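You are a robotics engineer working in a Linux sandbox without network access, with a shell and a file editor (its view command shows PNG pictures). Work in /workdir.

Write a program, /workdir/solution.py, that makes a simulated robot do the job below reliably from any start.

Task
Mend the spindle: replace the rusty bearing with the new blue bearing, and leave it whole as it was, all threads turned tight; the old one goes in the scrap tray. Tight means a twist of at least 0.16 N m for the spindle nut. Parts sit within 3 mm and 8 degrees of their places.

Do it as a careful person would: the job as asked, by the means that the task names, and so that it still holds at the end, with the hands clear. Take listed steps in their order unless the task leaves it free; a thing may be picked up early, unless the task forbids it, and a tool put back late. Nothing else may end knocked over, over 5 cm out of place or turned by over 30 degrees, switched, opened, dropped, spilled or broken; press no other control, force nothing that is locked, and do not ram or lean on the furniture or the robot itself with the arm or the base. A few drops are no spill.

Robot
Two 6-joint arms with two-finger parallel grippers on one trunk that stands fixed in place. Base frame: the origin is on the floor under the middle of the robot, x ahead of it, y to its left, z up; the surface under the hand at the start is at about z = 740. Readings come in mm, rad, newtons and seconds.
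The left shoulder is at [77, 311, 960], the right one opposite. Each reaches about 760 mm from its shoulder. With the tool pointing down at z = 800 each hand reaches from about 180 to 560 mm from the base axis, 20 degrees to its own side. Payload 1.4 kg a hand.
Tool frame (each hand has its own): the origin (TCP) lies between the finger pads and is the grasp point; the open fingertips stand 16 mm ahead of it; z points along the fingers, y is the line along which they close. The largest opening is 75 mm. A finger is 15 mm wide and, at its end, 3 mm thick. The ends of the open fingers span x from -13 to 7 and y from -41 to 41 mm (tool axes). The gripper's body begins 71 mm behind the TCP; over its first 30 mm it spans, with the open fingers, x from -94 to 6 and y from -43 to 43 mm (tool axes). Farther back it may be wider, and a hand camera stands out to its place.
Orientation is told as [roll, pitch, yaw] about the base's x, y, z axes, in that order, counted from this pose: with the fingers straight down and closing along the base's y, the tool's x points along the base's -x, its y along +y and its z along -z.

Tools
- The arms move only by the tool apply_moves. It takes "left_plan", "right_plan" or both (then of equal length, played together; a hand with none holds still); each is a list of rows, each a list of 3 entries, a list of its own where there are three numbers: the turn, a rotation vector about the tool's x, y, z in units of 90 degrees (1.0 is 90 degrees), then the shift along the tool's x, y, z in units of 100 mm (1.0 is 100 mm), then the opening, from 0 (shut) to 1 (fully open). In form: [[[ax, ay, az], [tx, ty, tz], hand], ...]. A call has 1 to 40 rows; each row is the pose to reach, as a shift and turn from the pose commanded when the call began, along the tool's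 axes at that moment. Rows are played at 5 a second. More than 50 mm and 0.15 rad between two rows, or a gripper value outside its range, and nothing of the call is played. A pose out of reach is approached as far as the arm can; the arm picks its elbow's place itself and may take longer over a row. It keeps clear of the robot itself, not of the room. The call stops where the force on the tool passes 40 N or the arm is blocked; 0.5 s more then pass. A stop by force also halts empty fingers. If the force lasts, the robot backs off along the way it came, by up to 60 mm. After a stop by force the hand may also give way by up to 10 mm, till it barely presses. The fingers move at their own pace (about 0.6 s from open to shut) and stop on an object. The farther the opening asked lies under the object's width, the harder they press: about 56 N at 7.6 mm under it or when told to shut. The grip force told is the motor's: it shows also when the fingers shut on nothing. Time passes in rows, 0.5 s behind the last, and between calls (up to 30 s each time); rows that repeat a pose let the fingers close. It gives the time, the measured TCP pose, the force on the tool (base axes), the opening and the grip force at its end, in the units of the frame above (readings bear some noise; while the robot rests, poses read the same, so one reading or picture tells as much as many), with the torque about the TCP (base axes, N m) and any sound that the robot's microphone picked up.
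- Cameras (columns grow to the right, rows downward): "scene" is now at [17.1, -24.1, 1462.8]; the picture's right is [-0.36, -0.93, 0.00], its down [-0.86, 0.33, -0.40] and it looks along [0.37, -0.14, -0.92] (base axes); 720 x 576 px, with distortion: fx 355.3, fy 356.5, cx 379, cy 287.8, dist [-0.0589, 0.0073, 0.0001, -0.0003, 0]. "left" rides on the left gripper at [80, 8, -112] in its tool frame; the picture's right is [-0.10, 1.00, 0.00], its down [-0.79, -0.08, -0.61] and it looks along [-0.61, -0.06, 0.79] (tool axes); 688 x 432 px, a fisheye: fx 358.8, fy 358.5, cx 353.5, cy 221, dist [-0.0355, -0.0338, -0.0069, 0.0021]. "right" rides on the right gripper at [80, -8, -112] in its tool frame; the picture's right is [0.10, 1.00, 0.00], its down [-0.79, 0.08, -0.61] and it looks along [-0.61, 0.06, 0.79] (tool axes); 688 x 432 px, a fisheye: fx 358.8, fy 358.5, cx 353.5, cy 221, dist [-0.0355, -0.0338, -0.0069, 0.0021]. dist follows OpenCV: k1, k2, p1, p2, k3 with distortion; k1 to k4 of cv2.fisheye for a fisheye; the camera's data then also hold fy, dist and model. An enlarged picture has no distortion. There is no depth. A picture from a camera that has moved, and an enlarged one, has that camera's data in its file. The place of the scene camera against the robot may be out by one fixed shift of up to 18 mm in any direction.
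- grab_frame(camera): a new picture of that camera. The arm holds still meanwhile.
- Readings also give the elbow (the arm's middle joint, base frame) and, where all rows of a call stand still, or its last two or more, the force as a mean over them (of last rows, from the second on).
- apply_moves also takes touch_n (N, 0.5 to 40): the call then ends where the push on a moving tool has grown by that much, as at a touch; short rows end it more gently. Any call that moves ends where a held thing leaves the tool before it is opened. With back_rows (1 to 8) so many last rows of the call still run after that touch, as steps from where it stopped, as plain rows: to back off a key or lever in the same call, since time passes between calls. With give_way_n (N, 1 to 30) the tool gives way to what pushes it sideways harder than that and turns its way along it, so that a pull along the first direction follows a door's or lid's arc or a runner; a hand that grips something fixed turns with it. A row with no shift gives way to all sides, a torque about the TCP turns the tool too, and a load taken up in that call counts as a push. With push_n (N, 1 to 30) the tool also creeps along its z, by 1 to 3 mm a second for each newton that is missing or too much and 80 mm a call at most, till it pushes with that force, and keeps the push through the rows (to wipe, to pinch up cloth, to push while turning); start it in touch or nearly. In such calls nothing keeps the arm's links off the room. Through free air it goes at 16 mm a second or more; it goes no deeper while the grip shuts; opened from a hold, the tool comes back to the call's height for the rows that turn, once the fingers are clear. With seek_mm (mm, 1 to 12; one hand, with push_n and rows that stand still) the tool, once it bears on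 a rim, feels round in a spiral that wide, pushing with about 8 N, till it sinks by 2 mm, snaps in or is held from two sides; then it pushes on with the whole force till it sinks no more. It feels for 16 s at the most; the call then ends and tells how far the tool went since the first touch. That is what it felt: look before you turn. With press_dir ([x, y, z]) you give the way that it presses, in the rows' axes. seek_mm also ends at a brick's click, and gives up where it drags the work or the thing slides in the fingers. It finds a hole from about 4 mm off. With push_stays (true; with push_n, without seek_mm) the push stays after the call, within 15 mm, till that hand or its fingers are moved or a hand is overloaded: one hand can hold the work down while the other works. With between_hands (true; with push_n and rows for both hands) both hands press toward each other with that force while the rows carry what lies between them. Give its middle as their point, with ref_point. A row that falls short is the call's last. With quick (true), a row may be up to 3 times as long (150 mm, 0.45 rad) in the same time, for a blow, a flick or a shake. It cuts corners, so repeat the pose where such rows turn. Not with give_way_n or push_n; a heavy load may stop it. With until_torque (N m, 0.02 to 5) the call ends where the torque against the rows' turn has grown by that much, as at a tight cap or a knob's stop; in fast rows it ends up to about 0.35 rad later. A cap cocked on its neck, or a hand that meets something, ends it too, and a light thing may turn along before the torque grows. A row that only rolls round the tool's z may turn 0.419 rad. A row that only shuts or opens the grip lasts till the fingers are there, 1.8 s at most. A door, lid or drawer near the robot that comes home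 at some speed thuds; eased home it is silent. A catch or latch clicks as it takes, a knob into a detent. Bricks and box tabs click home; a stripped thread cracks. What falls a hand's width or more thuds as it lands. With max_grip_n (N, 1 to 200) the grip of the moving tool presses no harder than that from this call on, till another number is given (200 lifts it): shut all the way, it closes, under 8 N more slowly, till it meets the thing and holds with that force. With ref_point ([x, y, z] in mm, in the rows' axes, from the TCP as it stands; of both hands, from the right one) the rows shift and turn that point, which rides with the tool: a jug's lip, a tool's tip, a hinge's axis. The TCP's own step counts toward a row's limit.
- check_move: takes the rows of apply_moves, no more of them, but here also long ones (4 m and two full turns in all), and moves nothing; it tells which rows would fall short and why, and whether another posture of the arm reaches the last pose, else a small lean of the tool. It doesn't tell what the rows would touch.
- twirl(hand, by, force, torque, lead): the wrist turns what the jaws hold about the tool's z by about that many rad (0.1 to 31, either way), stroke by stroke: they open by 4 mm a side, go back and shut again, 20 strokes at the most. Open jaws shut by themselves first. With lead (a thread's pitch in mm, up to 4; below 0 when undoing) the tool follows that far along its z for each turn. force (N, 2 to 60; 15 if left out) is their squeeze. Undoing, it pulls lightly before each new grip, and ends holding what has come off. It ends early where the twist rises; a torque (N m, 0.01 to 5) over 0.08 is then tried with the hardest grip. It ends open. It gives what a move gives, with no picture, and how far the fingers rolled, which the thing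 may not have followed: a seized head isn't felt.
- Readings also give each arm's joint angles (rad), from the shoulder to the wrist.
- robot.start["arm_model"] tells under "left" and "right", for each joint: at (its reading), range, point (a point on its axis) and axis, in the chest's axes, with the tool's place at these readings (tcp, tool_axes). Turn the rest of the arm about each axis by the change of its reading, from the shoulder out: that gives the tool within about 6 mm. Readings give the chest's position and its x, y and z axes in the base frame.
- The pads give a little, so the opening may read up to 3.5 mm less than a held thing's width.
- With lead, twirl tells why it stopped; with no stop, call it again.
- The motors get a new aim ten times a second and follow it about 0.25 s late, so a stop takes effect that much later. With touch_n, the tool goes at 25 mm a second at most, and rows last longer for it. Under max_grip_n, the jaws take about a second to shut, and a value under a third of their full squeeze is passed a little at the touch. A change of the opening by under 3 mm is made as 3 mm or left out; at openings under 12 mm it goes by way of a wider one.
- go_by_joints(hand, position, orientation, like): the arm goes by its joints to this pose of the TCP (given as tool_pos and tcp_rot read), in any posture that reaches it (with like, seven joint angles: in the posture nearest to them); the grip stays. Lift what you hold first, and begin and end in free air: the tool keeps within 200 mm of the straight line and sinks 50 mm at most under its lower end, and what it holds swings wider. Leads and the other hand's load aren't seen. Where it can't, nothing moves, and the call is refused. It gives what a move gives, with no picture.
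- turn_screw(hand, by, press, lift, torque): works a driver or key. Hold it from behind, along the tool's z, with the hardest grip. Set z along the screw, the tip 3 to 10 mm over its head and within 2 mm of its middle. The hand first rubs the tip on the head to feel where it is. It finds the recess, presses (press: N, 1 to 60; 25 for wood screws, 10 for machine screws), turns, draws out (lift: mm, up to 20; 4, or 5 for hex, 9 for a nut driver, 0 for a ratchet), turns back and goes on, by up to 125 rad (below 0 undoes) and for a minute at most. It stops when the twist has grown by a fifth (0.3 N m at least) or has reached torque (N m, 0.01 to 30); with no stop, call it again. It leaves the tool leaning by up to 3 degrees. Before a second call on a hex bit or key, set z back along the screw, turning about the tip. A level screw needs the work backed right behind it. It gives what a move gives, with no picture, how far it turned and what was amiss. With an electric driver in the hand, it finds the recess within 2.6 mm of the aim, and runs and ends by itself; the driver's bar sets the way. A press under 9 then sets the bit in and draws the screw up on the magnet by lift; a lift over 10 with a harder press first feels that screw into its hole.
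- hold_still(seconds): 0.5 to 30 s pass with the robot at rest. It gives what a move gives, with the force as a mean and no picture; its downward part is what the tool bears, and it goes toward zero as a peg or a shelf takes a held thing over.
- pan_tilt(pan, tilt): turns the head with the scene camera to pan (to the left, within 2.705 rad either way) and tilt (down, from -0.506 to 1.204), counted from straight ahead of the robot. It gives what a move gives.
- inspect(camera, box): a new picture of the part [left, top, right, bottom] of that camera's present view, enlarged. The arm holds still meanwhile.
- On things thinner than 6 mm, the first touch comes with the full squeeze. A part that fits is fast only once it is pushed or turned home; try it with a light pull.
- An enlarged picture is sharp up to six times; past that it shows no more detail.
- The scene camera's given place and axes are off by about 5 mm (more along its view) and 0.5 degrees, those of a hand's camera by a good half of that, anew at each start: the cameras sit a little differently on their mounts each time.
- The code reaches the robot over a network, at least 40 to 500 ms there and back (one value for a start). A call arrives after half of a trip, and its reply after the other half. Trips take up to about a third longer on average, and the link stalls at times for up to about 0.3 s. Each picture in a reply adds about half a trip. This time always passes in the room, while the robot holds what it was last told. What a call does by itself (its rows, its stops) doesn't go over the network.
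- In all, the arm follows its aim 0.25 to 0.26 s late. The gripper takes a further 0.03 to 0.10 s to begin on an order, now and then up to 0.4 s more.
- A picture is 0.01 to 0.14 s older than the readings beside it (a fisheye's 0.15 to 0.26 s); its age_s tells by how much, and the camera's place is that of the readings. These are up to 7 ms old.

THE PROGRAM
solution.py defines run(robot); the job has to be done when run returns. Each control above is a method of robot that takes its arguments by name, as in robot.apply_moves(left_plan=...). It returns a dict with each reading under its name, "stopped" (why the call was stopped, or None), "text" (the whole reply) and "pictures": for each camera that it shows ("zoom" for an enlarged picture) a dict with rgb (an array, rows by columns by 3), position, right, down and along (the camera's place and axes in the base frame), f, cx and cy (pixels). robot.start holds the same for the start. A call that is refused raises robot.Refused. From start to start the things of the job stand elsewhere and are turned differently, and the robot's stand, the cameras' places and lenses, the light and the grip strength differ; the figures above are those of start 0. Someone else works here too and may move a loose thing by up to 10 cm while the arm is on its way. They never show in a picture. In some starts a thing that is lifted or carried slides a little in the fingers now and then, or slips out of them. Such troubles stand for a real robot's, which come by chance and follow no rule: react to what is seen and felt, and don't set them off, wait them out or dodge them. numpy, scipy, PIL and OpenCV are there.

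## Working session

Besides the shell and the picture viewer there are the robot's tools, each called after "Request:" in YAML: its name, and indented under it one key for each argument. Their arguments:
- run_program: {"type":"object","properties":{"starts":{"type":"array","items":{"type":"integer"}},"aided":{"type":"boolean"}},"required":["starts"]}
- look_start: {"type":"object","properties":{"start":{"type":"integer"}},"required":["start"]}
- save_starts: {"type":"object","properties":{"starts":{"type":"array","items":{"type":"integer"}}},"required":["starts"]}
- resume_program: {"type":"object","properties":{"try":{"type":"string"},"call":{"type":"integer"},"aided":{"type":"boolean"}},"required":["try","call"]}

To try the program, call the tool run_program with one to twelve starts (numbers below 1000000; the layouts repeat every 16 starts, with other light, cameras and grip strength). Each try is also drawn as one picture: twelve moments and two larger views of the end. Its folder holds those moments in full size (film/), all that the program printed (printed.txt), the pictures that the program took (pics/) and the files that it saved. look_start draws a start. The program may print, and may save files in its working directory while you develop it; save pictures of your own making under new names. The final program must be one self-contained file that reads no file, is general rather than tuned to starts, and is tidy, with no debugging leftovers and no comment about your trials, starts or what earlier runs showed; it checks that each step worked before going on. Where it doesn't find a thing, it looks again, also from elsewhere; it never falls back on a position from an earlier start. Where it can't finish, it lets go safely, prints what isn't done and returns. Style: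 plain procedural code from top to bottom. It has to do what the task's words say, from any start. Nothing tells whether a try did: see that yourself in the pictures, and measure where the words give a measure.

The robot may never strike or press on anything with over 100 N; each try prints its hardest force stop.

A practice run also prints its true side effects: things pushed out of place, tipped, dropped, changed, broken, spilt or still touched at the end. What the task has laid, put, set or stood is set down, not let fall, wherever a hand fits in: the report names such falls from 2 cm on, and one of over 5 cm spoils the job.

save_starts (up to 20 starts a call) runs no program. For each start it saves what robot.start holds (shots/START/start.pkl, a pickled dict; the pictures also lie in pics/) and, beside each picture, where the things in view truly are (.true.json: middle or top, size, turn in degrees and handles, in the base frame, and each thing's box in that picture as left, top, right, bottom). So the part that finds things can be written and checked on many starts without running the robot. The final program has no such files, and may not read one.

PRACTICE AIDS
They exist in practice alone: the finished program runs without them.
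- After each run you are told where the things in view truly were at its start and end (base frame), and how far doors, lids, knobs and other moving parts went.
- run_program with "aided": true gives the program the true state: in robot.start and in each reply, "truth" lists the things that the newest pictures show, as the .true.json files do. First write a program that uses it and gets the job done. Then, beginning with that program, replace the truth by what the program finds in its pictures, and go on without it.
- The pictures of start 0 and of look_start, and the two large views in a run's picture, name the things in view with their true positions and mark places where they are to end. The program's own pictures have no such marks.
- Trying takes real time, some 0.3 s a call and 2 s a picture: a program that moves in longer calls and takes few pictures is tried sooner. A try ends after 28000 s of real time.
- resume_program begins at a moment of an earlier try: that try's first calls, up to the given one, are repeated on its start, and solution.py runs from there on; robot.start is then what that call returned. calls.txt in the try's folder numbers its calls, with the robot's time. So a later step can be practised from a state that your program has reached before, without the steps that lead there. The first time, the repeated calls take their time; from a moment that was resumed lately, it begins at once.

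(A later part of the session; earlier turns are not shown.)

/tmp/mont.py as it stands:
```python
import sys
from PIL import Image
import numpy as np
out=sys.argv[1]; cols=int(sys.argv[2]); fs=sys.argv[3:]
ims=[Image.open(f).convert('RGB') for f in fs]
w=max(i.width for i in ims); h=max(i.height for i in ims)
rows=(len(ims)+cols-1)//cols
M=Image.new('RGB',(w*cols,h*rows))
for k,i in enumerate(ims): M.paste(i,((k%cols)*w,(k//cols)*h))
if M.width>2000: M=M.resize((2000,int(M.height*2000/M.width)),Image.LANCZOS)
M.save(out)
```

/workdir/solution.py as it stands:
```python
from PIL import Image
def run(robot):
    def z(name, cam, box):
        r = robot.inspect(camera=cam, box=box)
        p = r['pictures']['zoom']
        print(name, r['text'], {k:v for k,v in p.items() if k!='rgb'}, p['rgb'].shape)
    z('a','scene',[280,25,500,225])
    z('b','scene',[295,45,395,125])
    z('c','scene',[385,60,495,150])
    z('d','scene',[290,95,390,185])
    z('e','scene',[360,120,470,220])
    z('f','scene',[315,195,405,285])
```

View /tmp/a.png

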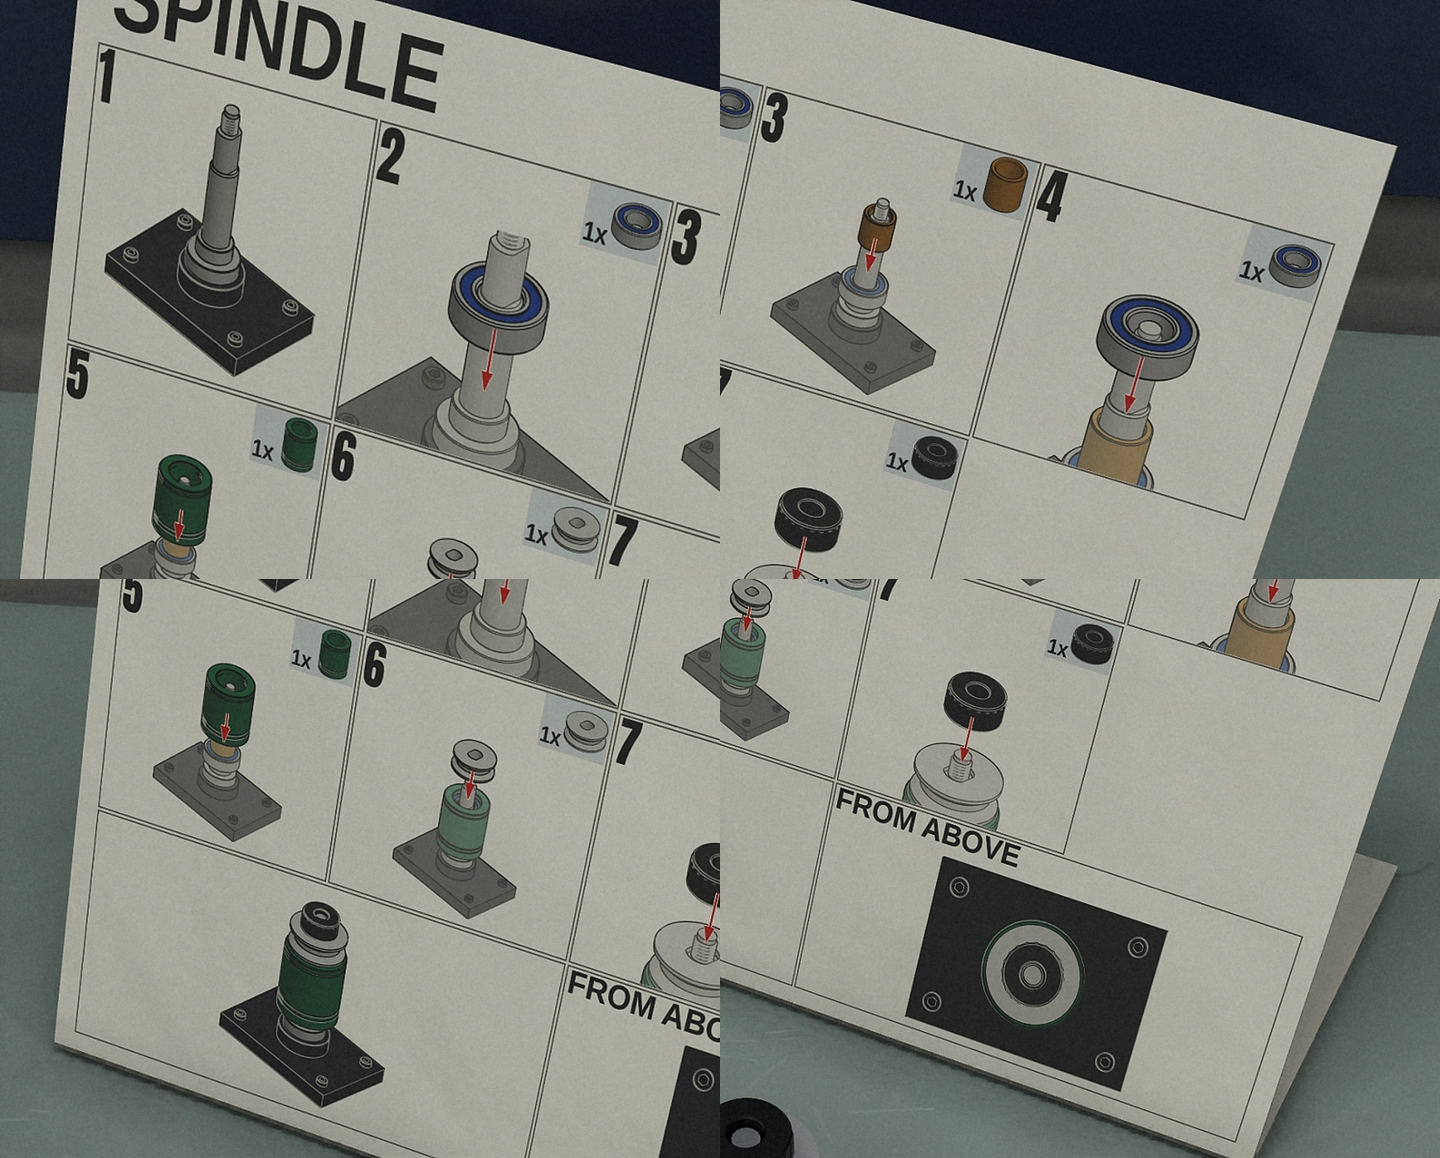

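View /workdir/runs/002_start4/pics/006_zoom.png

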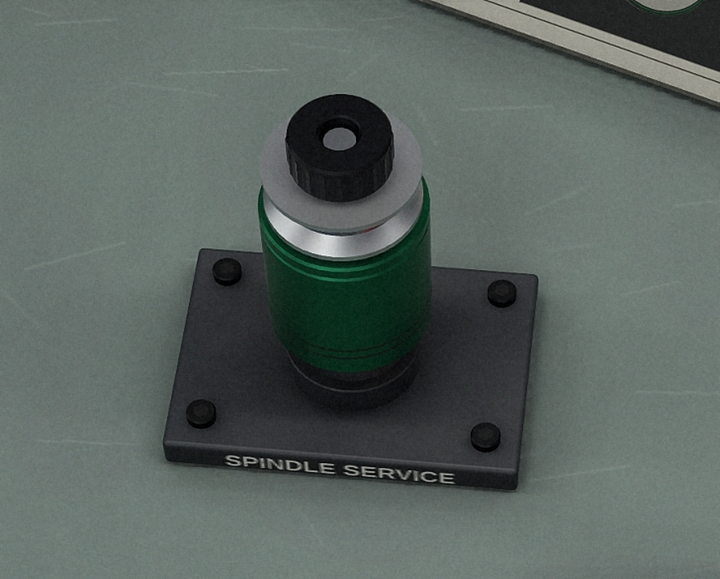

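View /workdir/runs/002_start4/film.png

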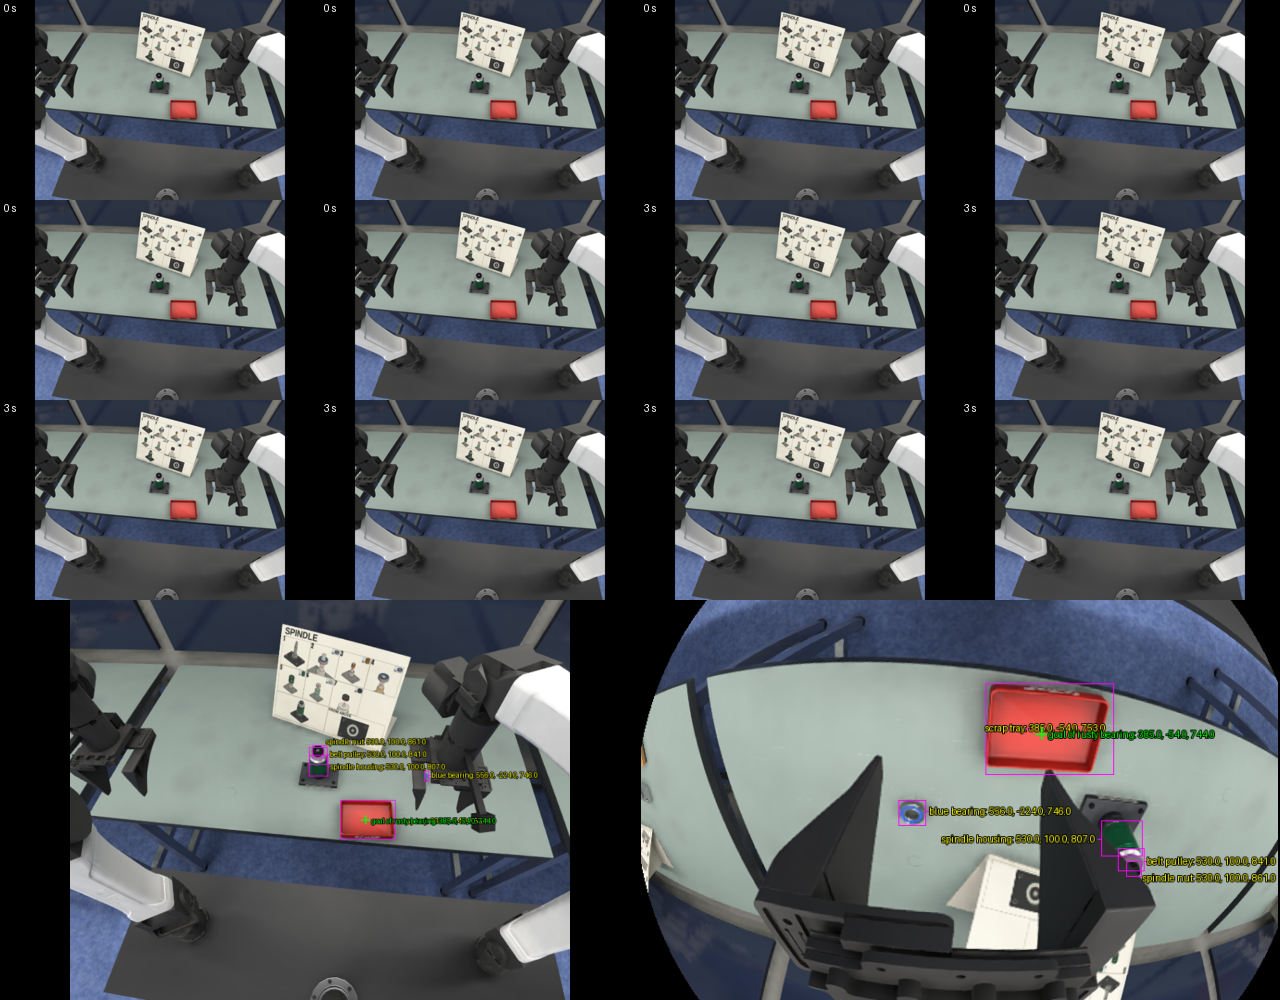

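```bash
cd /workdir; python3 /tmp/mont.py /tmp/a.png 2 /tmp/m2.png /tmp/m3.png; python3 - <<'E'
from PIL import Image
a=Image.open('/workdir/runs/002_start4/pics/004_zoom.png').crop((420,130,620,300)).resize((800,680),Image.BICUBIC)
b=Image.open('/workdir/runs/002_start4/pics/005_zoom.png').crop((170,140,310,260)).resize((800,680),Image.BICUBIC)
c=Image.open('/workdir/runs/002_start4/pics/002_zoom.png').crop((150,90,320,330)).resize((510,720),Image.BICUBIC)
d=Image.open('/workdir/runs/002_start4/pics/002_zoom.png').crop((410,220,590,470)).resize((510,720),Image.BICUBIC)
M=Image.new('RGB',(1600,1400)); M.paste(a,(0,0)); M.paste(b,(800,0)); M.paste(c,(0,680)); M.paste(d,(800,680)); M.save('/tmp/b.png')
E
```

```text
(no output)
```

View /tmp/a.png

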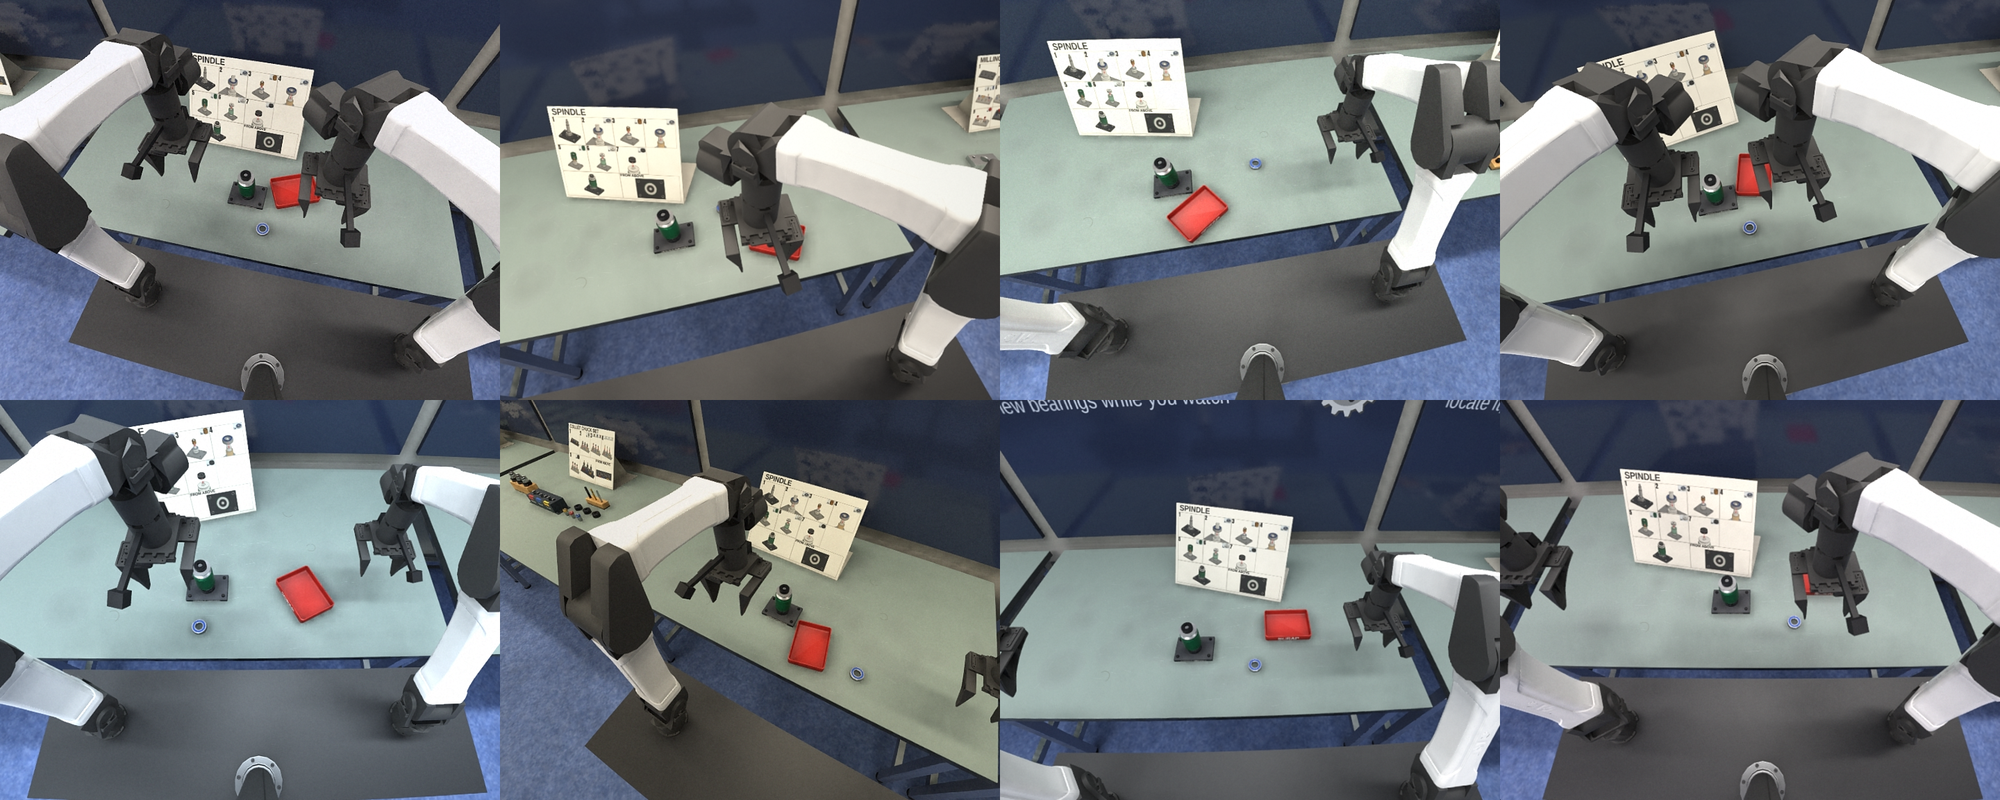

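View /tmp/b.png

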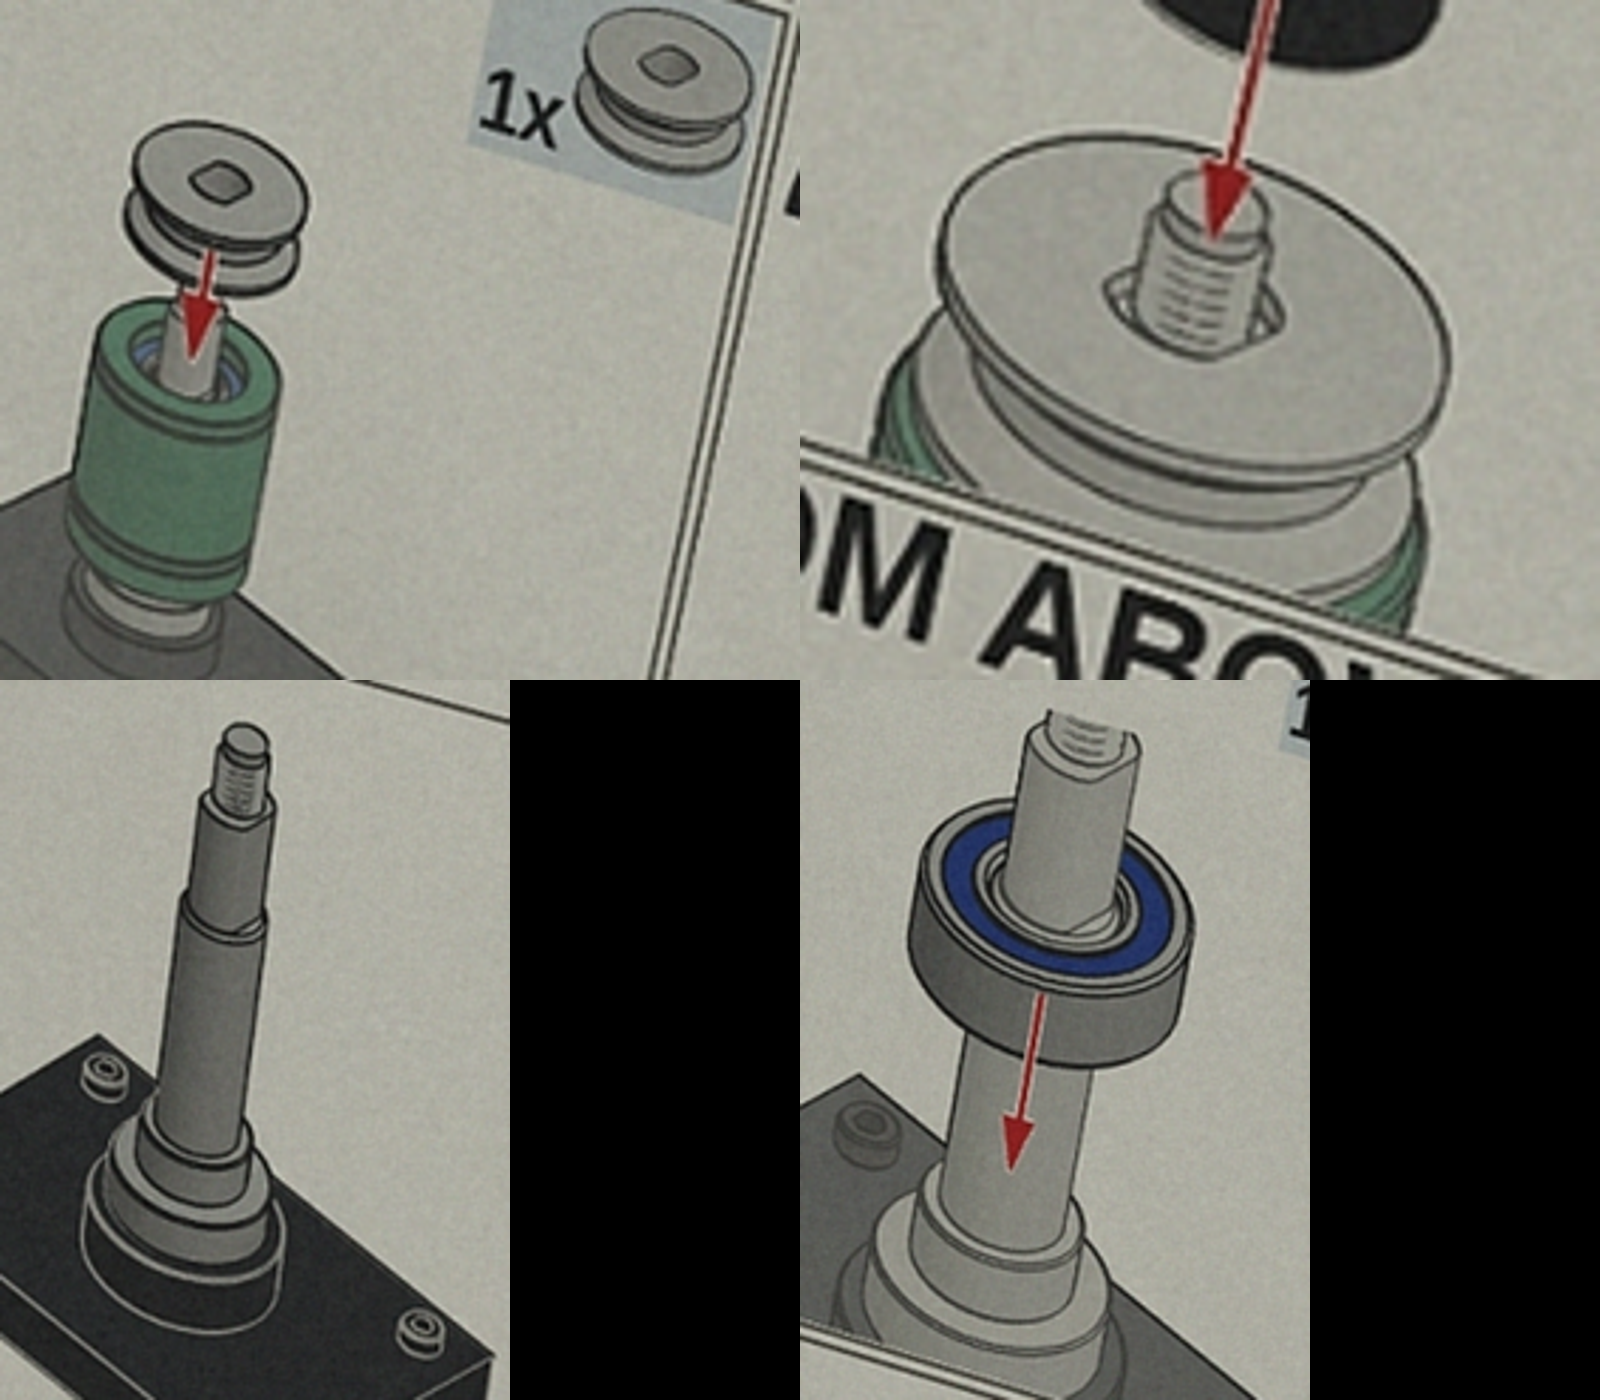

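```bash
mkdir -p /workdir/dev; cd /workdir/dev; cat > kin.py <<'E'
import numpy as np, pickle
from scipy.spatial.transform import Rotation as Rot
from scipy.optimize import least_squares
R0=np.diag([-1.,1,-1])
def fk(model,q):
    R=np.eye(3); t=np.zeros(3)
    for i in range(7):
        a=np.array(model['axis'][i]); 
        if not a.any(): continue
        a=a/np.linalg.norm(a); p=np.array(model['point'][i])
        Ri=Rot.from_rotvec(a*(q[i]-model['at'][i])).as_matrix()
        t=t+R@(p-Ri@p); R=R@Ri
    return R@np.array(model['tcp'])+t+[0,0,960], R@np.array(model['tool_axes']).T
def ik(model,p,R,q0=None):
    idx=[0,1,3,4,5,6]
    lo=np.array([model['range'][i][0] for i in idx]); hi=np.array([model['range'][i][1] for i in idx])
    q=np.array(model['at'] if q0 is None else q0,float)
    def res(x):
        q[idx]=x; P,Rr=fk(model,q)
        return np.r_[P-p,200*Rot.from_matrix(Rr@R.T).as_rotvec()]
    s=least_squares(res,np.clip(q[idx],lo+1e-3,hi-1e-3),bounds=(lo,hi))
    q[idx]=s.x
    return q.copy(),np.linalg.norm(s.fun)
if __name__=='__main__':
    d=pickle.load(open('../shots/0/start.pkl','rb'))
    m=d['arm_model']['left']
    q0=[0,0,0,np.pi/2,np.pi/2,np.pi/2,0]
    print(fk(m,q0))
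    for sp in [(530,100),(530,150),(530,250),(480,200),(380,50)]:
        b=np.arctan2(sp[1]-300,sp[0]-60)
        for z in (790,865,930):
          for pitch in (0,10,20,30):
            s=''
            for yaw in range(-120,121,15):
                R=Rot.from_euler('xyz',[0,-np.radians(pitch),b+np.radians(yaw)]).as_matrix()@R0
                q,e=ik(m,np.array([sp[0],sp[1],z]),R)
                s+=' %4.1f'%q[3] if e<0.5 else '   --'
            print(sp,z,'%2d'%pitch,s)
E
time python3 kin.py
```

```text
(array([ 281.00055551,  299.96156636, 1043.70933872]), array([[-1.00000519e+00,  3.44488959e-06, -1.93283148e-04],
       [ 1.10408250e-05,  9.99956519e-01,  3.05020363e-05],
       [ 1.48916820e-04,  3.06384667e-05, -1.00005149e+00]]))
(530, 100) 790  0   1.0  0.9  0.8  0.6   --   --   --   --   --   --   --   --   --  0.6  0.8  0.9  1.0
(530, 100) 790 10    --  0.8  0.8  0.8  0.8  0.8  0.8  0.8  0.8  0.8  0.8  0.8  0.8  0.8  0.8  0.8   --
(530, 100) 790 20    --  0.6  0.8  0.9  1.0  1.1  1.2  1.2  1.2  1.2  1.2  1.1  1.0  0.9  0.8  0.6   --
(530, 100) 790 30    --   --  0.7  1.0  1.2  1.4  1.5  1.5  1.5  1.5  1.5  1.4  1.2  1.0  0.7   --   --
(530, 100) 865  0   0.9  0.7  0.4   --   --   --   --   --   --   --   --   --   --   --  0.4  0.7  0.9
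(530, 100) 865 10    --  0.5  0.5  0.4  0.4  0.4  0.4  0.4  0.4  0.4  0.4  0.4  0.4  0.5  0.5  0.5   --
(530, 100) 865 20    --   --  0.4  0.7  0.8  0.9  1.0  1.1  1.1  1.1  1.0  0.9  0.8  0.7  0.4   --   --
(530, 100) 865 30    --   --   --  0.8  1.1  1.2  1.3  1.4  1.4  1.4  1.3  1.2  1.1  0.8   --   --   --
(530, 100) 930  0    --   --   --   --   --   --   --   --   --   --   --   --   --   --   --   --   --
(530, 100) 930 10    --   --   --   --   --   --   --   --   --   --   --   --   --   --   --   --   --
(530, 100) 930 20    --   --   --   --   --  0.6  0.7  0.8  0.8  0.8  0.7  0.6   --   --   --   --   --
(530, 100) 930 30    --   --   --   --  0.8  1.0  1.1  1.2  1.2  1.2  1.1  1.0  0.8   --   --   --   --
(530, 150) 790  0   1.2  1.1  1.0  0.9  0.7  0.5  0.2   --   --   --  0.2  0.5  0.7  0.9  1.0  1.1  1.2
(530, 150) 790 10    --  1.0  1.0  1.0  1.0  1.0  1.0  1.0  1.0  1.0  1.0  1.0  1.0  1.0  1.0  1.0   --
(530, 150) 790 20    --  0.9  1.0  1.1  1.2  1.3  1.3  1.3  1.4  1.3  1.3  1.3  1.2  1.1  1.0  0.9   --
(530, 150) 790 30    --  0.6  0.9  1.2  1.3  1.5  1.6  1.6  1.6  1.6  1.6  1.5  1.3  1.2  0.9  0.6   --
(530, 150) 865  0   1.0  0.9  0.8  0.6   --   --   --   --   --   --   --   --   --  0.6  0.8  0.9  1.0
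(530, 150) 865 10    --  0.8  0.8  0.8  0.8  0.8  0.8  0.8  0.8  0.8  0.8  0.8  0.8  0.8  0.8  0.8   --
(530, 150) 865 20    --   --  0.8  0.9  1.0  1.1  1.2  1.2  1.2  1.2  1.2  1.1  1.0  0.9  0.8   --   --
(530, 150) 865 30    --   --  0.7  1.0  1.2  1.3  1.4  1.5  1.5  1.5  1.4  1.3  1.2  1.0  0.7   --   --
(530, 150) 930  0   0.8   --   --   --   --   --   --   --   --   --   --   --   --   --   --   --  0.8
(530, 150) 930 10    --   --   --   --   --   --   --   --   --   --   --   --   --   --   --   --   --
(530, 150) 930 20    --   --   --  0.5  0.7  0.8  0.9  1.0  1.0  1.0  0.9  0.8  0.7  0.5   --   --   --
(530, 150) 930 30    --   --   --  0.7  1.0  1.1  1.3  1.3  1.3  1.3  1.3  1.1  1.0  0.7   --   --   --
(530, 250) 790  0   1.4  1.3  1.2  1.1  1.0  0.9  0.8  0.7  0.7  0.7  0.8  0.9  1.0  1.1  1.2  1.3  1.4
(530, 250) 790 10    --  1.2  1.2  1.2  1.2  1.2  1.2  1.2  1.2  1.2  1.2  1.2  1.2  1.2  1.2  1.2   --
(530, 250) 790 20    --  1.1  1.2  1.3  1.4  1.4  1.5  1.5  1.5  1.5  1.5  1.4  1.4  1.3  1.2  1.1   --
(530, 250) 790 30    --  0.9  1.1  1.3  1.5  1.6  1.7  1.7  1.8  1.7  1.7  1.6  1.5  1.3  1.1  0.9   --
(530, 250) 865  0   1.2  1.1  1.0  0.9  0.8  0.6  0.5   --   --   --  0.5  0.6  0.8  0.9  1.0  1.1  1.2
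(530, 250) 865 10    --  1.0  1.0  1.0  1.0  1.0  1.0  1.0  1.0  1.0  1.0  1.0  1.0  1.0  1.0  1.0   --
(530, 250) 865 20    --  0.9  1.0  1.1  1.2  1.3  1.3  1.4  1.4  1.4  1.3  1.3  1.2  1.1  1.0  0.9   --
(530, 250) 865 30    --   --  1.0  1.2  1.4  1.5  1.6  1.6  1.6  1.6  1.6  1.5  1.4  1.2  1.0   --   --
(530, 250) 930  0   1.0  0.9  0.7   --   --   --   --   --   --   --   --   --   --   --  0.7  0.9  1.0
(530, 250) 930 10    --   --  0.7  0.7  0.7  0.7  0.7  0.7  0.7  0.7  0.7  0.7  0.7  0.7  0.7   --   --
(530, 250) 930 20    --   --   --  0.9  1.0  1.1  1.1  1.1  1.2  1.1  1.1  1.1  1.0  0.9   --   --   --
(530, 250) 930 30    --   --   --  1.0  1.2  1.3  1.4  1.5  1.5  1.5  1.4  1.3  1.2  1.0   --   --   --
(480, 200) 790  0   1.6  1.6  1.5  1.4  1.3  1.3  1.2  1.2  1.2  1.2  1.2  1.3  1.3  1.4  1.5  1.6  1.6
(480, 200) 790 10    --  1.5  1.5  1.5  1.5  1.5  1.5  1.5  1.5  1.5  1.5  1.5  1.5  1.5  1.5  1.5   --
(480, 200) 790 20    --  1.4  1.5  1.6  1.6  1.7  1.7  1.7  1.7  1.7  1.7  1.7  1.6  1.6  1.5  1.4   --
(480, 200) 790 30    --  1.3  1.5  1.6  1.7  1.8  1.9  2.0  2.0  2.0  1.9  1.8  1.7  1.6  1.5  1.3   --
(480, 200) 865  0   1.5  1.4  1.4  1.3  1.2  1.1  1.1  1.0  1.0  1.0  1.1  1.1  1.2  1.3  1.4  1.4  1.5
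(480, 200) 865 10    --  1.4  1.4  1.4  1.4  1.3  1.3  1.3  1.3  1.3  1.3  1.3  1.4  1.4  1.4  1.4   --
(480, 200) 865 20    --  1.3  1.3  1.4  1.5  1.5  1.6  1.6  1.6  1.6  1.6  1.5  1.5  1.4  1.3  1.3   --
(480, 200) 865 30    --  1.2  1.3  1.5  1.6  1.7  1.8  1.8  1.9  1.8  1.8  1.7  1.6  1.5  1.3  1.2   --
(480, 200) 930  0   1.3  1.2  1.1  1.1  1.0  0.9  0.8  0.7  0.7  0.7  0.8  0.9  1.0  1.1  1.1  1.2  1.3
(480, 200) 930 10    --  1.1  1.1  1.1  1.1  1.1  1.1  1.1  1.1  1.1  1.1  1.1  1.1  1.1  1.1  1.1   --
(480, 200) 930 20    --  1.0  1.1  1.2  1.3  1.4  1.4  1.4  1.4  1.4  1.4  1.4  1.3  1.2  1.1  1.0   --
(480, 200) 930 30    --   --  1.1  1.3  1.4  1.5  1.6  1.7  1.7  1.7  1.6  1.5  1.4  1.3  1.1   --   --
(380, 50) 790  0   1.8  1.7  1.6  1.6  1.5  1.5  1.4  1.4  1.4  1.4  1.4  1.5  1.5  1.6  1.6  1.7  1.8
(380, 50) 790 10    --  1.7  1.7  1.6  1.6  1.6  1.6  1.6  1.6  1.6  1.6  1.6  1.6  1.6  1.7  1.7   --
(380, 50) 790 20    --  1.6  1.6  1.7  1.8  1.8  1.8  1.9  1.9  1.9  1.8  1.8  1.8  1.7  1.6  1.6   --
(380, 50) 790 30    --  1.5  1.6  1.7  1.9  2.0  2.0  2.1  2.1  2.1  2.0  2.0  1.9  1.7  1.6  1.5   --
(380, 50) 865  0   1.6  1.6  1.5  1.4  1.4  1.3  1.3  1.2  1.2  1.2  1.3  1.3  1.4  1.4  1.5  1.6  1.6
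(380, 50) 865 10    --  1.5  1.5  1.5  1.5  1.5  1.5  1.5  1.5  1.5  1.5  1.5  1.5  1.5  1.5  1.5   --
(380, 50) 865 20    --  1.4  1.5  1.6  1.6  1.7  1.7  1.7  1.8  1.7  1.7  1.7  1.6  1.6  1.5  1.4   --
(380, 50) 865 30    --  1.3  1.5  1.6  1.7  1.8  1.9  2.0  2.0  2.0  1.9  1.8  1.7  1.6  1.5  1.3   --
(380, 50) 930  0   1.5  1.4  1.3  1.3  1.2  1.1  1.1  1.0  1.0  1.0  1.1  1.1  1.2  1.3  1.3  1.4  1.5
(380, 50) 930 10    --  1.3  1.3  1.3  1.3  1.3  1.3  1.3  1.3  1.3  1.3  1.3  1.3  1.3  1.3  1.3   --
(380, 50) 930 20    --  1.2  1.3  1.4  1.5  1.5  1.5  1.6  1.6  1.6  1.5  1.5  1.5  1.4  1.3  1.2   --
(380, 50) 930 30    --  1.1  1.3  1.4  1.6  1.7  1.8  1.8  1.8  1.8  1.8  1.7  1.6  1.4  1.3  1.1   --
real	0m19.212s
user	0m19.152s
sys	0m0.108s
```

```bash
cd /workdir/dev; cat > base0.py <<'E'
import numpy as np, pickle, time
from scipy.spatial.transform import Rotation as Rot
np.set_printoptions(precision=2, suppress=True, linewidth=160)
R0=np.diag([-1.,1,-1])
def pose(r,hand):
    return np.array(r[hand+'_tool_pos'],float), Rot.from_euler('xyz',r[hand+'_tcp_rot']).as_matrix()@R0
def ori(yaw,pitch,roll=0):
    return Rot.from_euler('xyz',[roll,-pitch,yaw],degrees=True).as_matrix()@R0
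class S: pass
def move(robot,hand,p,R,g,step=25,hold=0,**kw):
    p0,Rm=pose(S.r,hand)
    dp=Rm.T@(np.array(p)-p0); rv=Rot.from_matrix(Rm.T@R).as_rotvec()
    n=int(max(1,np.ceil(np.linalg.norm(dp)/step),np.ceil(np.linalg.norm(rv)/0.12)))
    rows=[[list(rv*k/n/(np.pi/2)),list(dp*k/n/100),g] for k in range(1,n+1)]
    rows+= [rows[-1]]*hold
    t=time.time()
    S.r=robot.apply_moves(**{hand+'_plan':rows},**kw)
    p1,R1=pose(S.r,hand)
    print('move',hand,np.array(p),'->',p1,'err',p1-p,np.degrees(Rot.from_matrix(R1@R.T).as_rotvec()),'F',S.r[hand+'_force'],S.r['stopped'],list(S.r['pictures']),'t',S.r['clock'],round(time.time()-t,1))
    return S.r
E
cat base0.py - > ../solution.py <<'E'
def run(robot):
    S.r=robot.start
    print(robot.start.keys())
    sp=np.array([530,200,861.])
    b=np.degrees(np.arctan2(sp[1]-300,sp[0]-60))
    r=move(robot,'left',sp+[-60,10,90],ori(b,20),1)
    print(r['text']); print({k:v for k,v in r.items() if k not in('text','pictures')})
    r=move(robot,'left',sp+[-60,10,90],ori(b,20),1)
    r=robot.grab_frame(camera='left'); print(r['text'], r.keys())
    r=move(robot,'left',sp+[-10,0,50],ori(b,20),1)
    r=move(robot,'left',sp+[-10,0,50],ori(b,20),1)
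    r=robot.grab_frame(camera='left')
    r=robot.inspect(camera='left',box=[200,80,500,330]); print(r['text'],{k:v for k,v in r['pictures']['zoom'].items() if k!='rgb'})
    r=move(robot,'right',[470,-20,900],ori(60,35),1)
    r=robot.grab_frame(camera='right')
    r=robot.inspect(camera='right',box=[200,80,500,330])
    r=robot.grab_frame(camera='scene')
    r=move(robot,'left',sp+[-10,0,50],ori(b,20),0)
    r=robot.grab_frame(camera='left')
E
```

```text
(no output)
```

Request:
run_program:
  starts: [2]
  aided: true

```text
start 2: the program ran to its end; ended at 10 s after 13 calls; force stops 0; side effects: none; picture: runs/003_start2/film.png
truly, at the start (base frame, mm): blue bearing middle [427.0, 198.0, 746.0], turned 139.0 degrees; spindle housing middle [530.0, 200.0, 807.0], turned -90.0 degrees; belt pulley middle [530.0, 200.0, 841.0], turned -90.0 degrees; spindle nut middle [530.0, 200.0, 861.0], turned -90.0 degrees; scrap tray top [514.0, 55.0, 744.0], turned 179.0 degrees; scrap tray middle [514.0, 55.0, 753.0], turned 179.0 degrees
truly, at the end (base frame, mm): blue bearing middle [427.0, 198.0, 746.0], turned 139.0 degrees; spindle housing middle [530.0, 200.0, 807.0], turned -90.0 degrees; belt pulley middle [530.0, 200.0, 841.0], turned -90.0 degrees; spindle nut middle [530.0, 200.0, 861.0], turned -90.0 degrees; scrap tray top [514.0, 55.0, 744.0], turned 179.0 degrees; scrap tray middle [514.0, 55.0, 753.0], turned 179.0 degrees; spindle leaflet middle [763.0, 182.0, 873.0], turned -94.0 degrees
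07], 'left_elbow': [182.0, 273.1, 1202.1], 'right_tool_pos': [398.5, -298.8, 883.7], 'right_tcp_rot': [-0.004, -0.007, 0.012], 'right_force': [0.3, 0.6, -0.3], 'right_wrist_torque': [0.01, -0.03, -0.04], 'right_gripper_width': 75.0, 'right_grip_force': 0.0, 'right_joint angles': [0.005, 0.468, 0.0, 1.63, 1.037, 1.574, -0.007], 'right_elbow': [198.9, -299.1, 1195.8], "left joints allow a turn about the tool's z of": [2.094, -2.094], 'chest position': [-0.1, 0.0, 960.1], 'chest axes': [[1.0, 0.0, 0.0], [0.0, 1.0, 0.0], [0.0, 0.0, 1.0]], 'head pan, tilt': [0.367, 1.0], 'truth': [{'name': 'blue bearing', 'centre': [427.0, 198.0, 746.0], 'size': [42.0, 42.0, 12.0], 'yaw': 139.0, 'tilt': 0, 'foot_top_z': [740.0, 752.0]}, {'name': 'spindle housing', 'centre': [530.0, 200.0, 807.0], 'size': [54.0, 54.0, 55.0], 'yaw': -90.0, 'tilt': 0, 'foot_top_z': [780.0, 835.0]}, {'name': 'belt pulley', 'centre': [530.0, 200.0, 841.0], 'size': [50.0, 50.0, 23.0], 'yaw': -90.0, 'tilt': 0, 'foot_top_z': [830.0, 853.0]}, {'name': 'spindle nut', 'centre': [530.0, 200.0, 861.0], 'size': [32.0, 32.0, 14.0], 'yaw': -90.0, 'tilt': 0, 'foot_top_z': [854.0, 868.0]}, {'name': 'scrap tray', 'top': [514.0, 55.0, 744.0], 'size': [144.0, 104.0], 'yaw': 179.0}, {'name': 'scrap tray', 'centre': [514.0, 55.0, 753.0], 'size': [150.0, 110.0, 26.0], 'yaw': 179.0, 'tilt': 0, 'foot_top_z': [740.0, 766.0]}, {'name': 'spindle leaflet', 'centre': [763.0, 182.0, 873.0], 'size': [420.0, 193.0, 265.0], 'yaw': -94.0, 'tilt': 0, 'foot_top_z': [740.0, 1005.0]}]}
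move left [470. 210. 951.] -> [471.2 209.5 953. ] err [ 1.2 -0.5  2. ] [-0.22 -0.53  0.11] F [-3.8, 1.8, -1.7] None [] t 3.2 0.3
taken dict_keys(['stopped', 'text', 'taken', 'truth', 'pictures'])
move left [520. 200. 911.] -> [518.5 199.6 910.6] err [-1.5 -0.4 -0.4] [-0.09  0.08  0.05] F [-6.3, 1.0, -1.5] None [] t 4.5 0.5
move left [520. 200. 911.] -> [521.  199.2 910. ] err [ 1.  -0.8 -1. ] [ 0.08 -0.13 -0.27] F [-4.3, 1.3, -1.6] None [] t 5.3 0.3
1.99 times; it has an f, cx and cy of its own {'position': array([413. , 231.1, 987.8]), 'right': array([0.3 , 0.95, 0.04]), 'down': array([ 0.5 , -0.19,  0.84]), 'along': array([ 0.81, -0.24, -0.54]), 'f': 715.2, 'cx': 353.3, 'cy': 384.3, 'age_s': 0.243}
move right [470 -20 900] -> [467.7 -23.7 901.1] err [-2.3 -3.7  1.1] [-0.37  0.38 -1.  ] F [-1.2, -0.7, 0.0] None [] t 8.4 1.2
move left [520. 200. 911.] -> [522.  199.7 910.8] err [ 2.  -0.3 -0.2] [ 0.06 -0.24 -0.15] F [-1.5, 0.0, 0.2] None [] t 10.0 0.5
```

```bash
cd /workdir; head -c 2500 runs/003_start2/printed.txt; ls runs/003_start2/pics; python3 /tmp/mont.py /tmp/a.png 2 $(ls runs/003_start2/pics/*.png | tail -n +4)
```

```text
dict_keys(['stopped', 'text', 'clock', 'left_tool_pos', 'left_tcp_rot', 'left_force', 'left_wrist_torque', 'left_gripper_width', 'left_grip_force', 'left_joint angles', 'left_elbow', 'right_tool_pos', 'right_tcp_rot', 'right_force', 'right_wrist_torque', 'right_gripper_width', 'right_grip_force', 'right_joint angles', 'right_elbow', 'chest position', 'chest axes', 'head pan, tilt', 'truth', 'pictures', 'arm_model'])
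move left [470. 210. 951.] -> [466.1 210.9 952.8] err [-3.9  0.9  1.8] [-0.24  0.7   0.02] F [-4.7, 2.3, -1.8] None [] t 2.4 1.0
clock: 2.4
left_tool_pos: [466.1, 210.9, 952.8]
left_tcp_rot: [-0.007, -0.338, -0.207]
left_force: [-4.7, 2.3, -1.8]
left_wrist_torque: [-0.01, 0.07, 0.01]
left_gripper_width: 75.0
left_grip_force: 0.1
left_joint angles: [0.213, 0.41, 0.0, 1.433, 0.96, 1.566, 0.007]
left_elbow: [182.0, 273.1, 1202.1]
right_tool_pos: [398.5, -298.8, 883.7]
right_tcp_rot: [-0.004, -0.007, 0.012]
right_force: [0.3, 0.6, -0.3]
right_wrist_torque: [0.01, -0.03, -0.04]
right_gripper_width: 75.0
right_grip_force: 0.0
right_joint angles: [0.005, 0.468, 0.0, 1.63, 1.037, 1.574, -0.007]
right_elbow: [198.9, -299.1, 1195.8]
left joints allow a turn about the tool's z of: [2.094, -2.094]
chest position: [-0.1, 0.0, 960.1]
chest axes: [[1.0, 0.0, 0.0], [0.0, 1.0, 0.0], [0.0, 0.0, 1.0]]
head pan, tilt: [0.367, 1.0]
{'stopped': None, 'clock': 2.4, 'left_tool_pos': [466.1, 210.9, 952.8], 'left_tcp_rot': [-0.007, -0.338, -0.207], 'left_force': [-4.7, 2.3, -1.8], 'left_wrist_torque': [-0.01, 0.07, 0.01], 'left_gripper_width': 75.0, 'left_grip_force': 0.1, 'left_joint angles': [0.213, 0.41, 0.0, 1.433, 0.96, 1.566, 0.007], 'left_elbow': [182.0, 273.1, 1202.1], 'right_tool_pos': [398.5, -298.8, 883.7], 'right_tcp_rot': [-0.004, -0.007, 0.012], 'right_force': [0.3, 0.6, -0.3], 'right_wrist_torque': [0.01, -0.03, -0.04], 'right_gripper_width': 75.0, 'right_grip_force': 0.0, 'right_joint angles': [0.005, 0.468, 0.0, 1.63, 1.037, 1.574, -0.007], 'right_elbow': [198.9, -299.1, 1195.8], "left joints allow a turn about the tool's z of": [2.094, -2.094], 'chest position': [-0.1, 0.0, 960.1], 'chest axes': [[1.0, 0.0, 0.0], [0.0, 1.0, 0.0], [0.0, 0.0, 1.0]], 'head pan, tilt': [0.367, 1.0],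 'truth': [{'name': 'blue bearing', 'centre': [427.0, 198.0, 746.0], 'size': [42.0, 42.0, 12.0], 'yaw': 139.0, 'tilt': 0, 'foot_top_z': [740.0, 752.0]}, {'name': 'spindle housing', 'centre': [530.0, 200.0, 807.0], 'size': [54.0, 54.0, 55.0], 'yaw': -90.0, 'tilt': 0, 'foot_top_z'000_left.json
000_left.png
000_right.json
000_right.png
000_scene.json
000_scene.png
003_left.json
003_left.png
007_left.json
007_left.png
008_zoom.json
008_zoom.png
010_right.json
010_right.png
011_zoom.json
011_zoom.png
012_scene.json
012_scene.png
014_left.json
014_left.png
```

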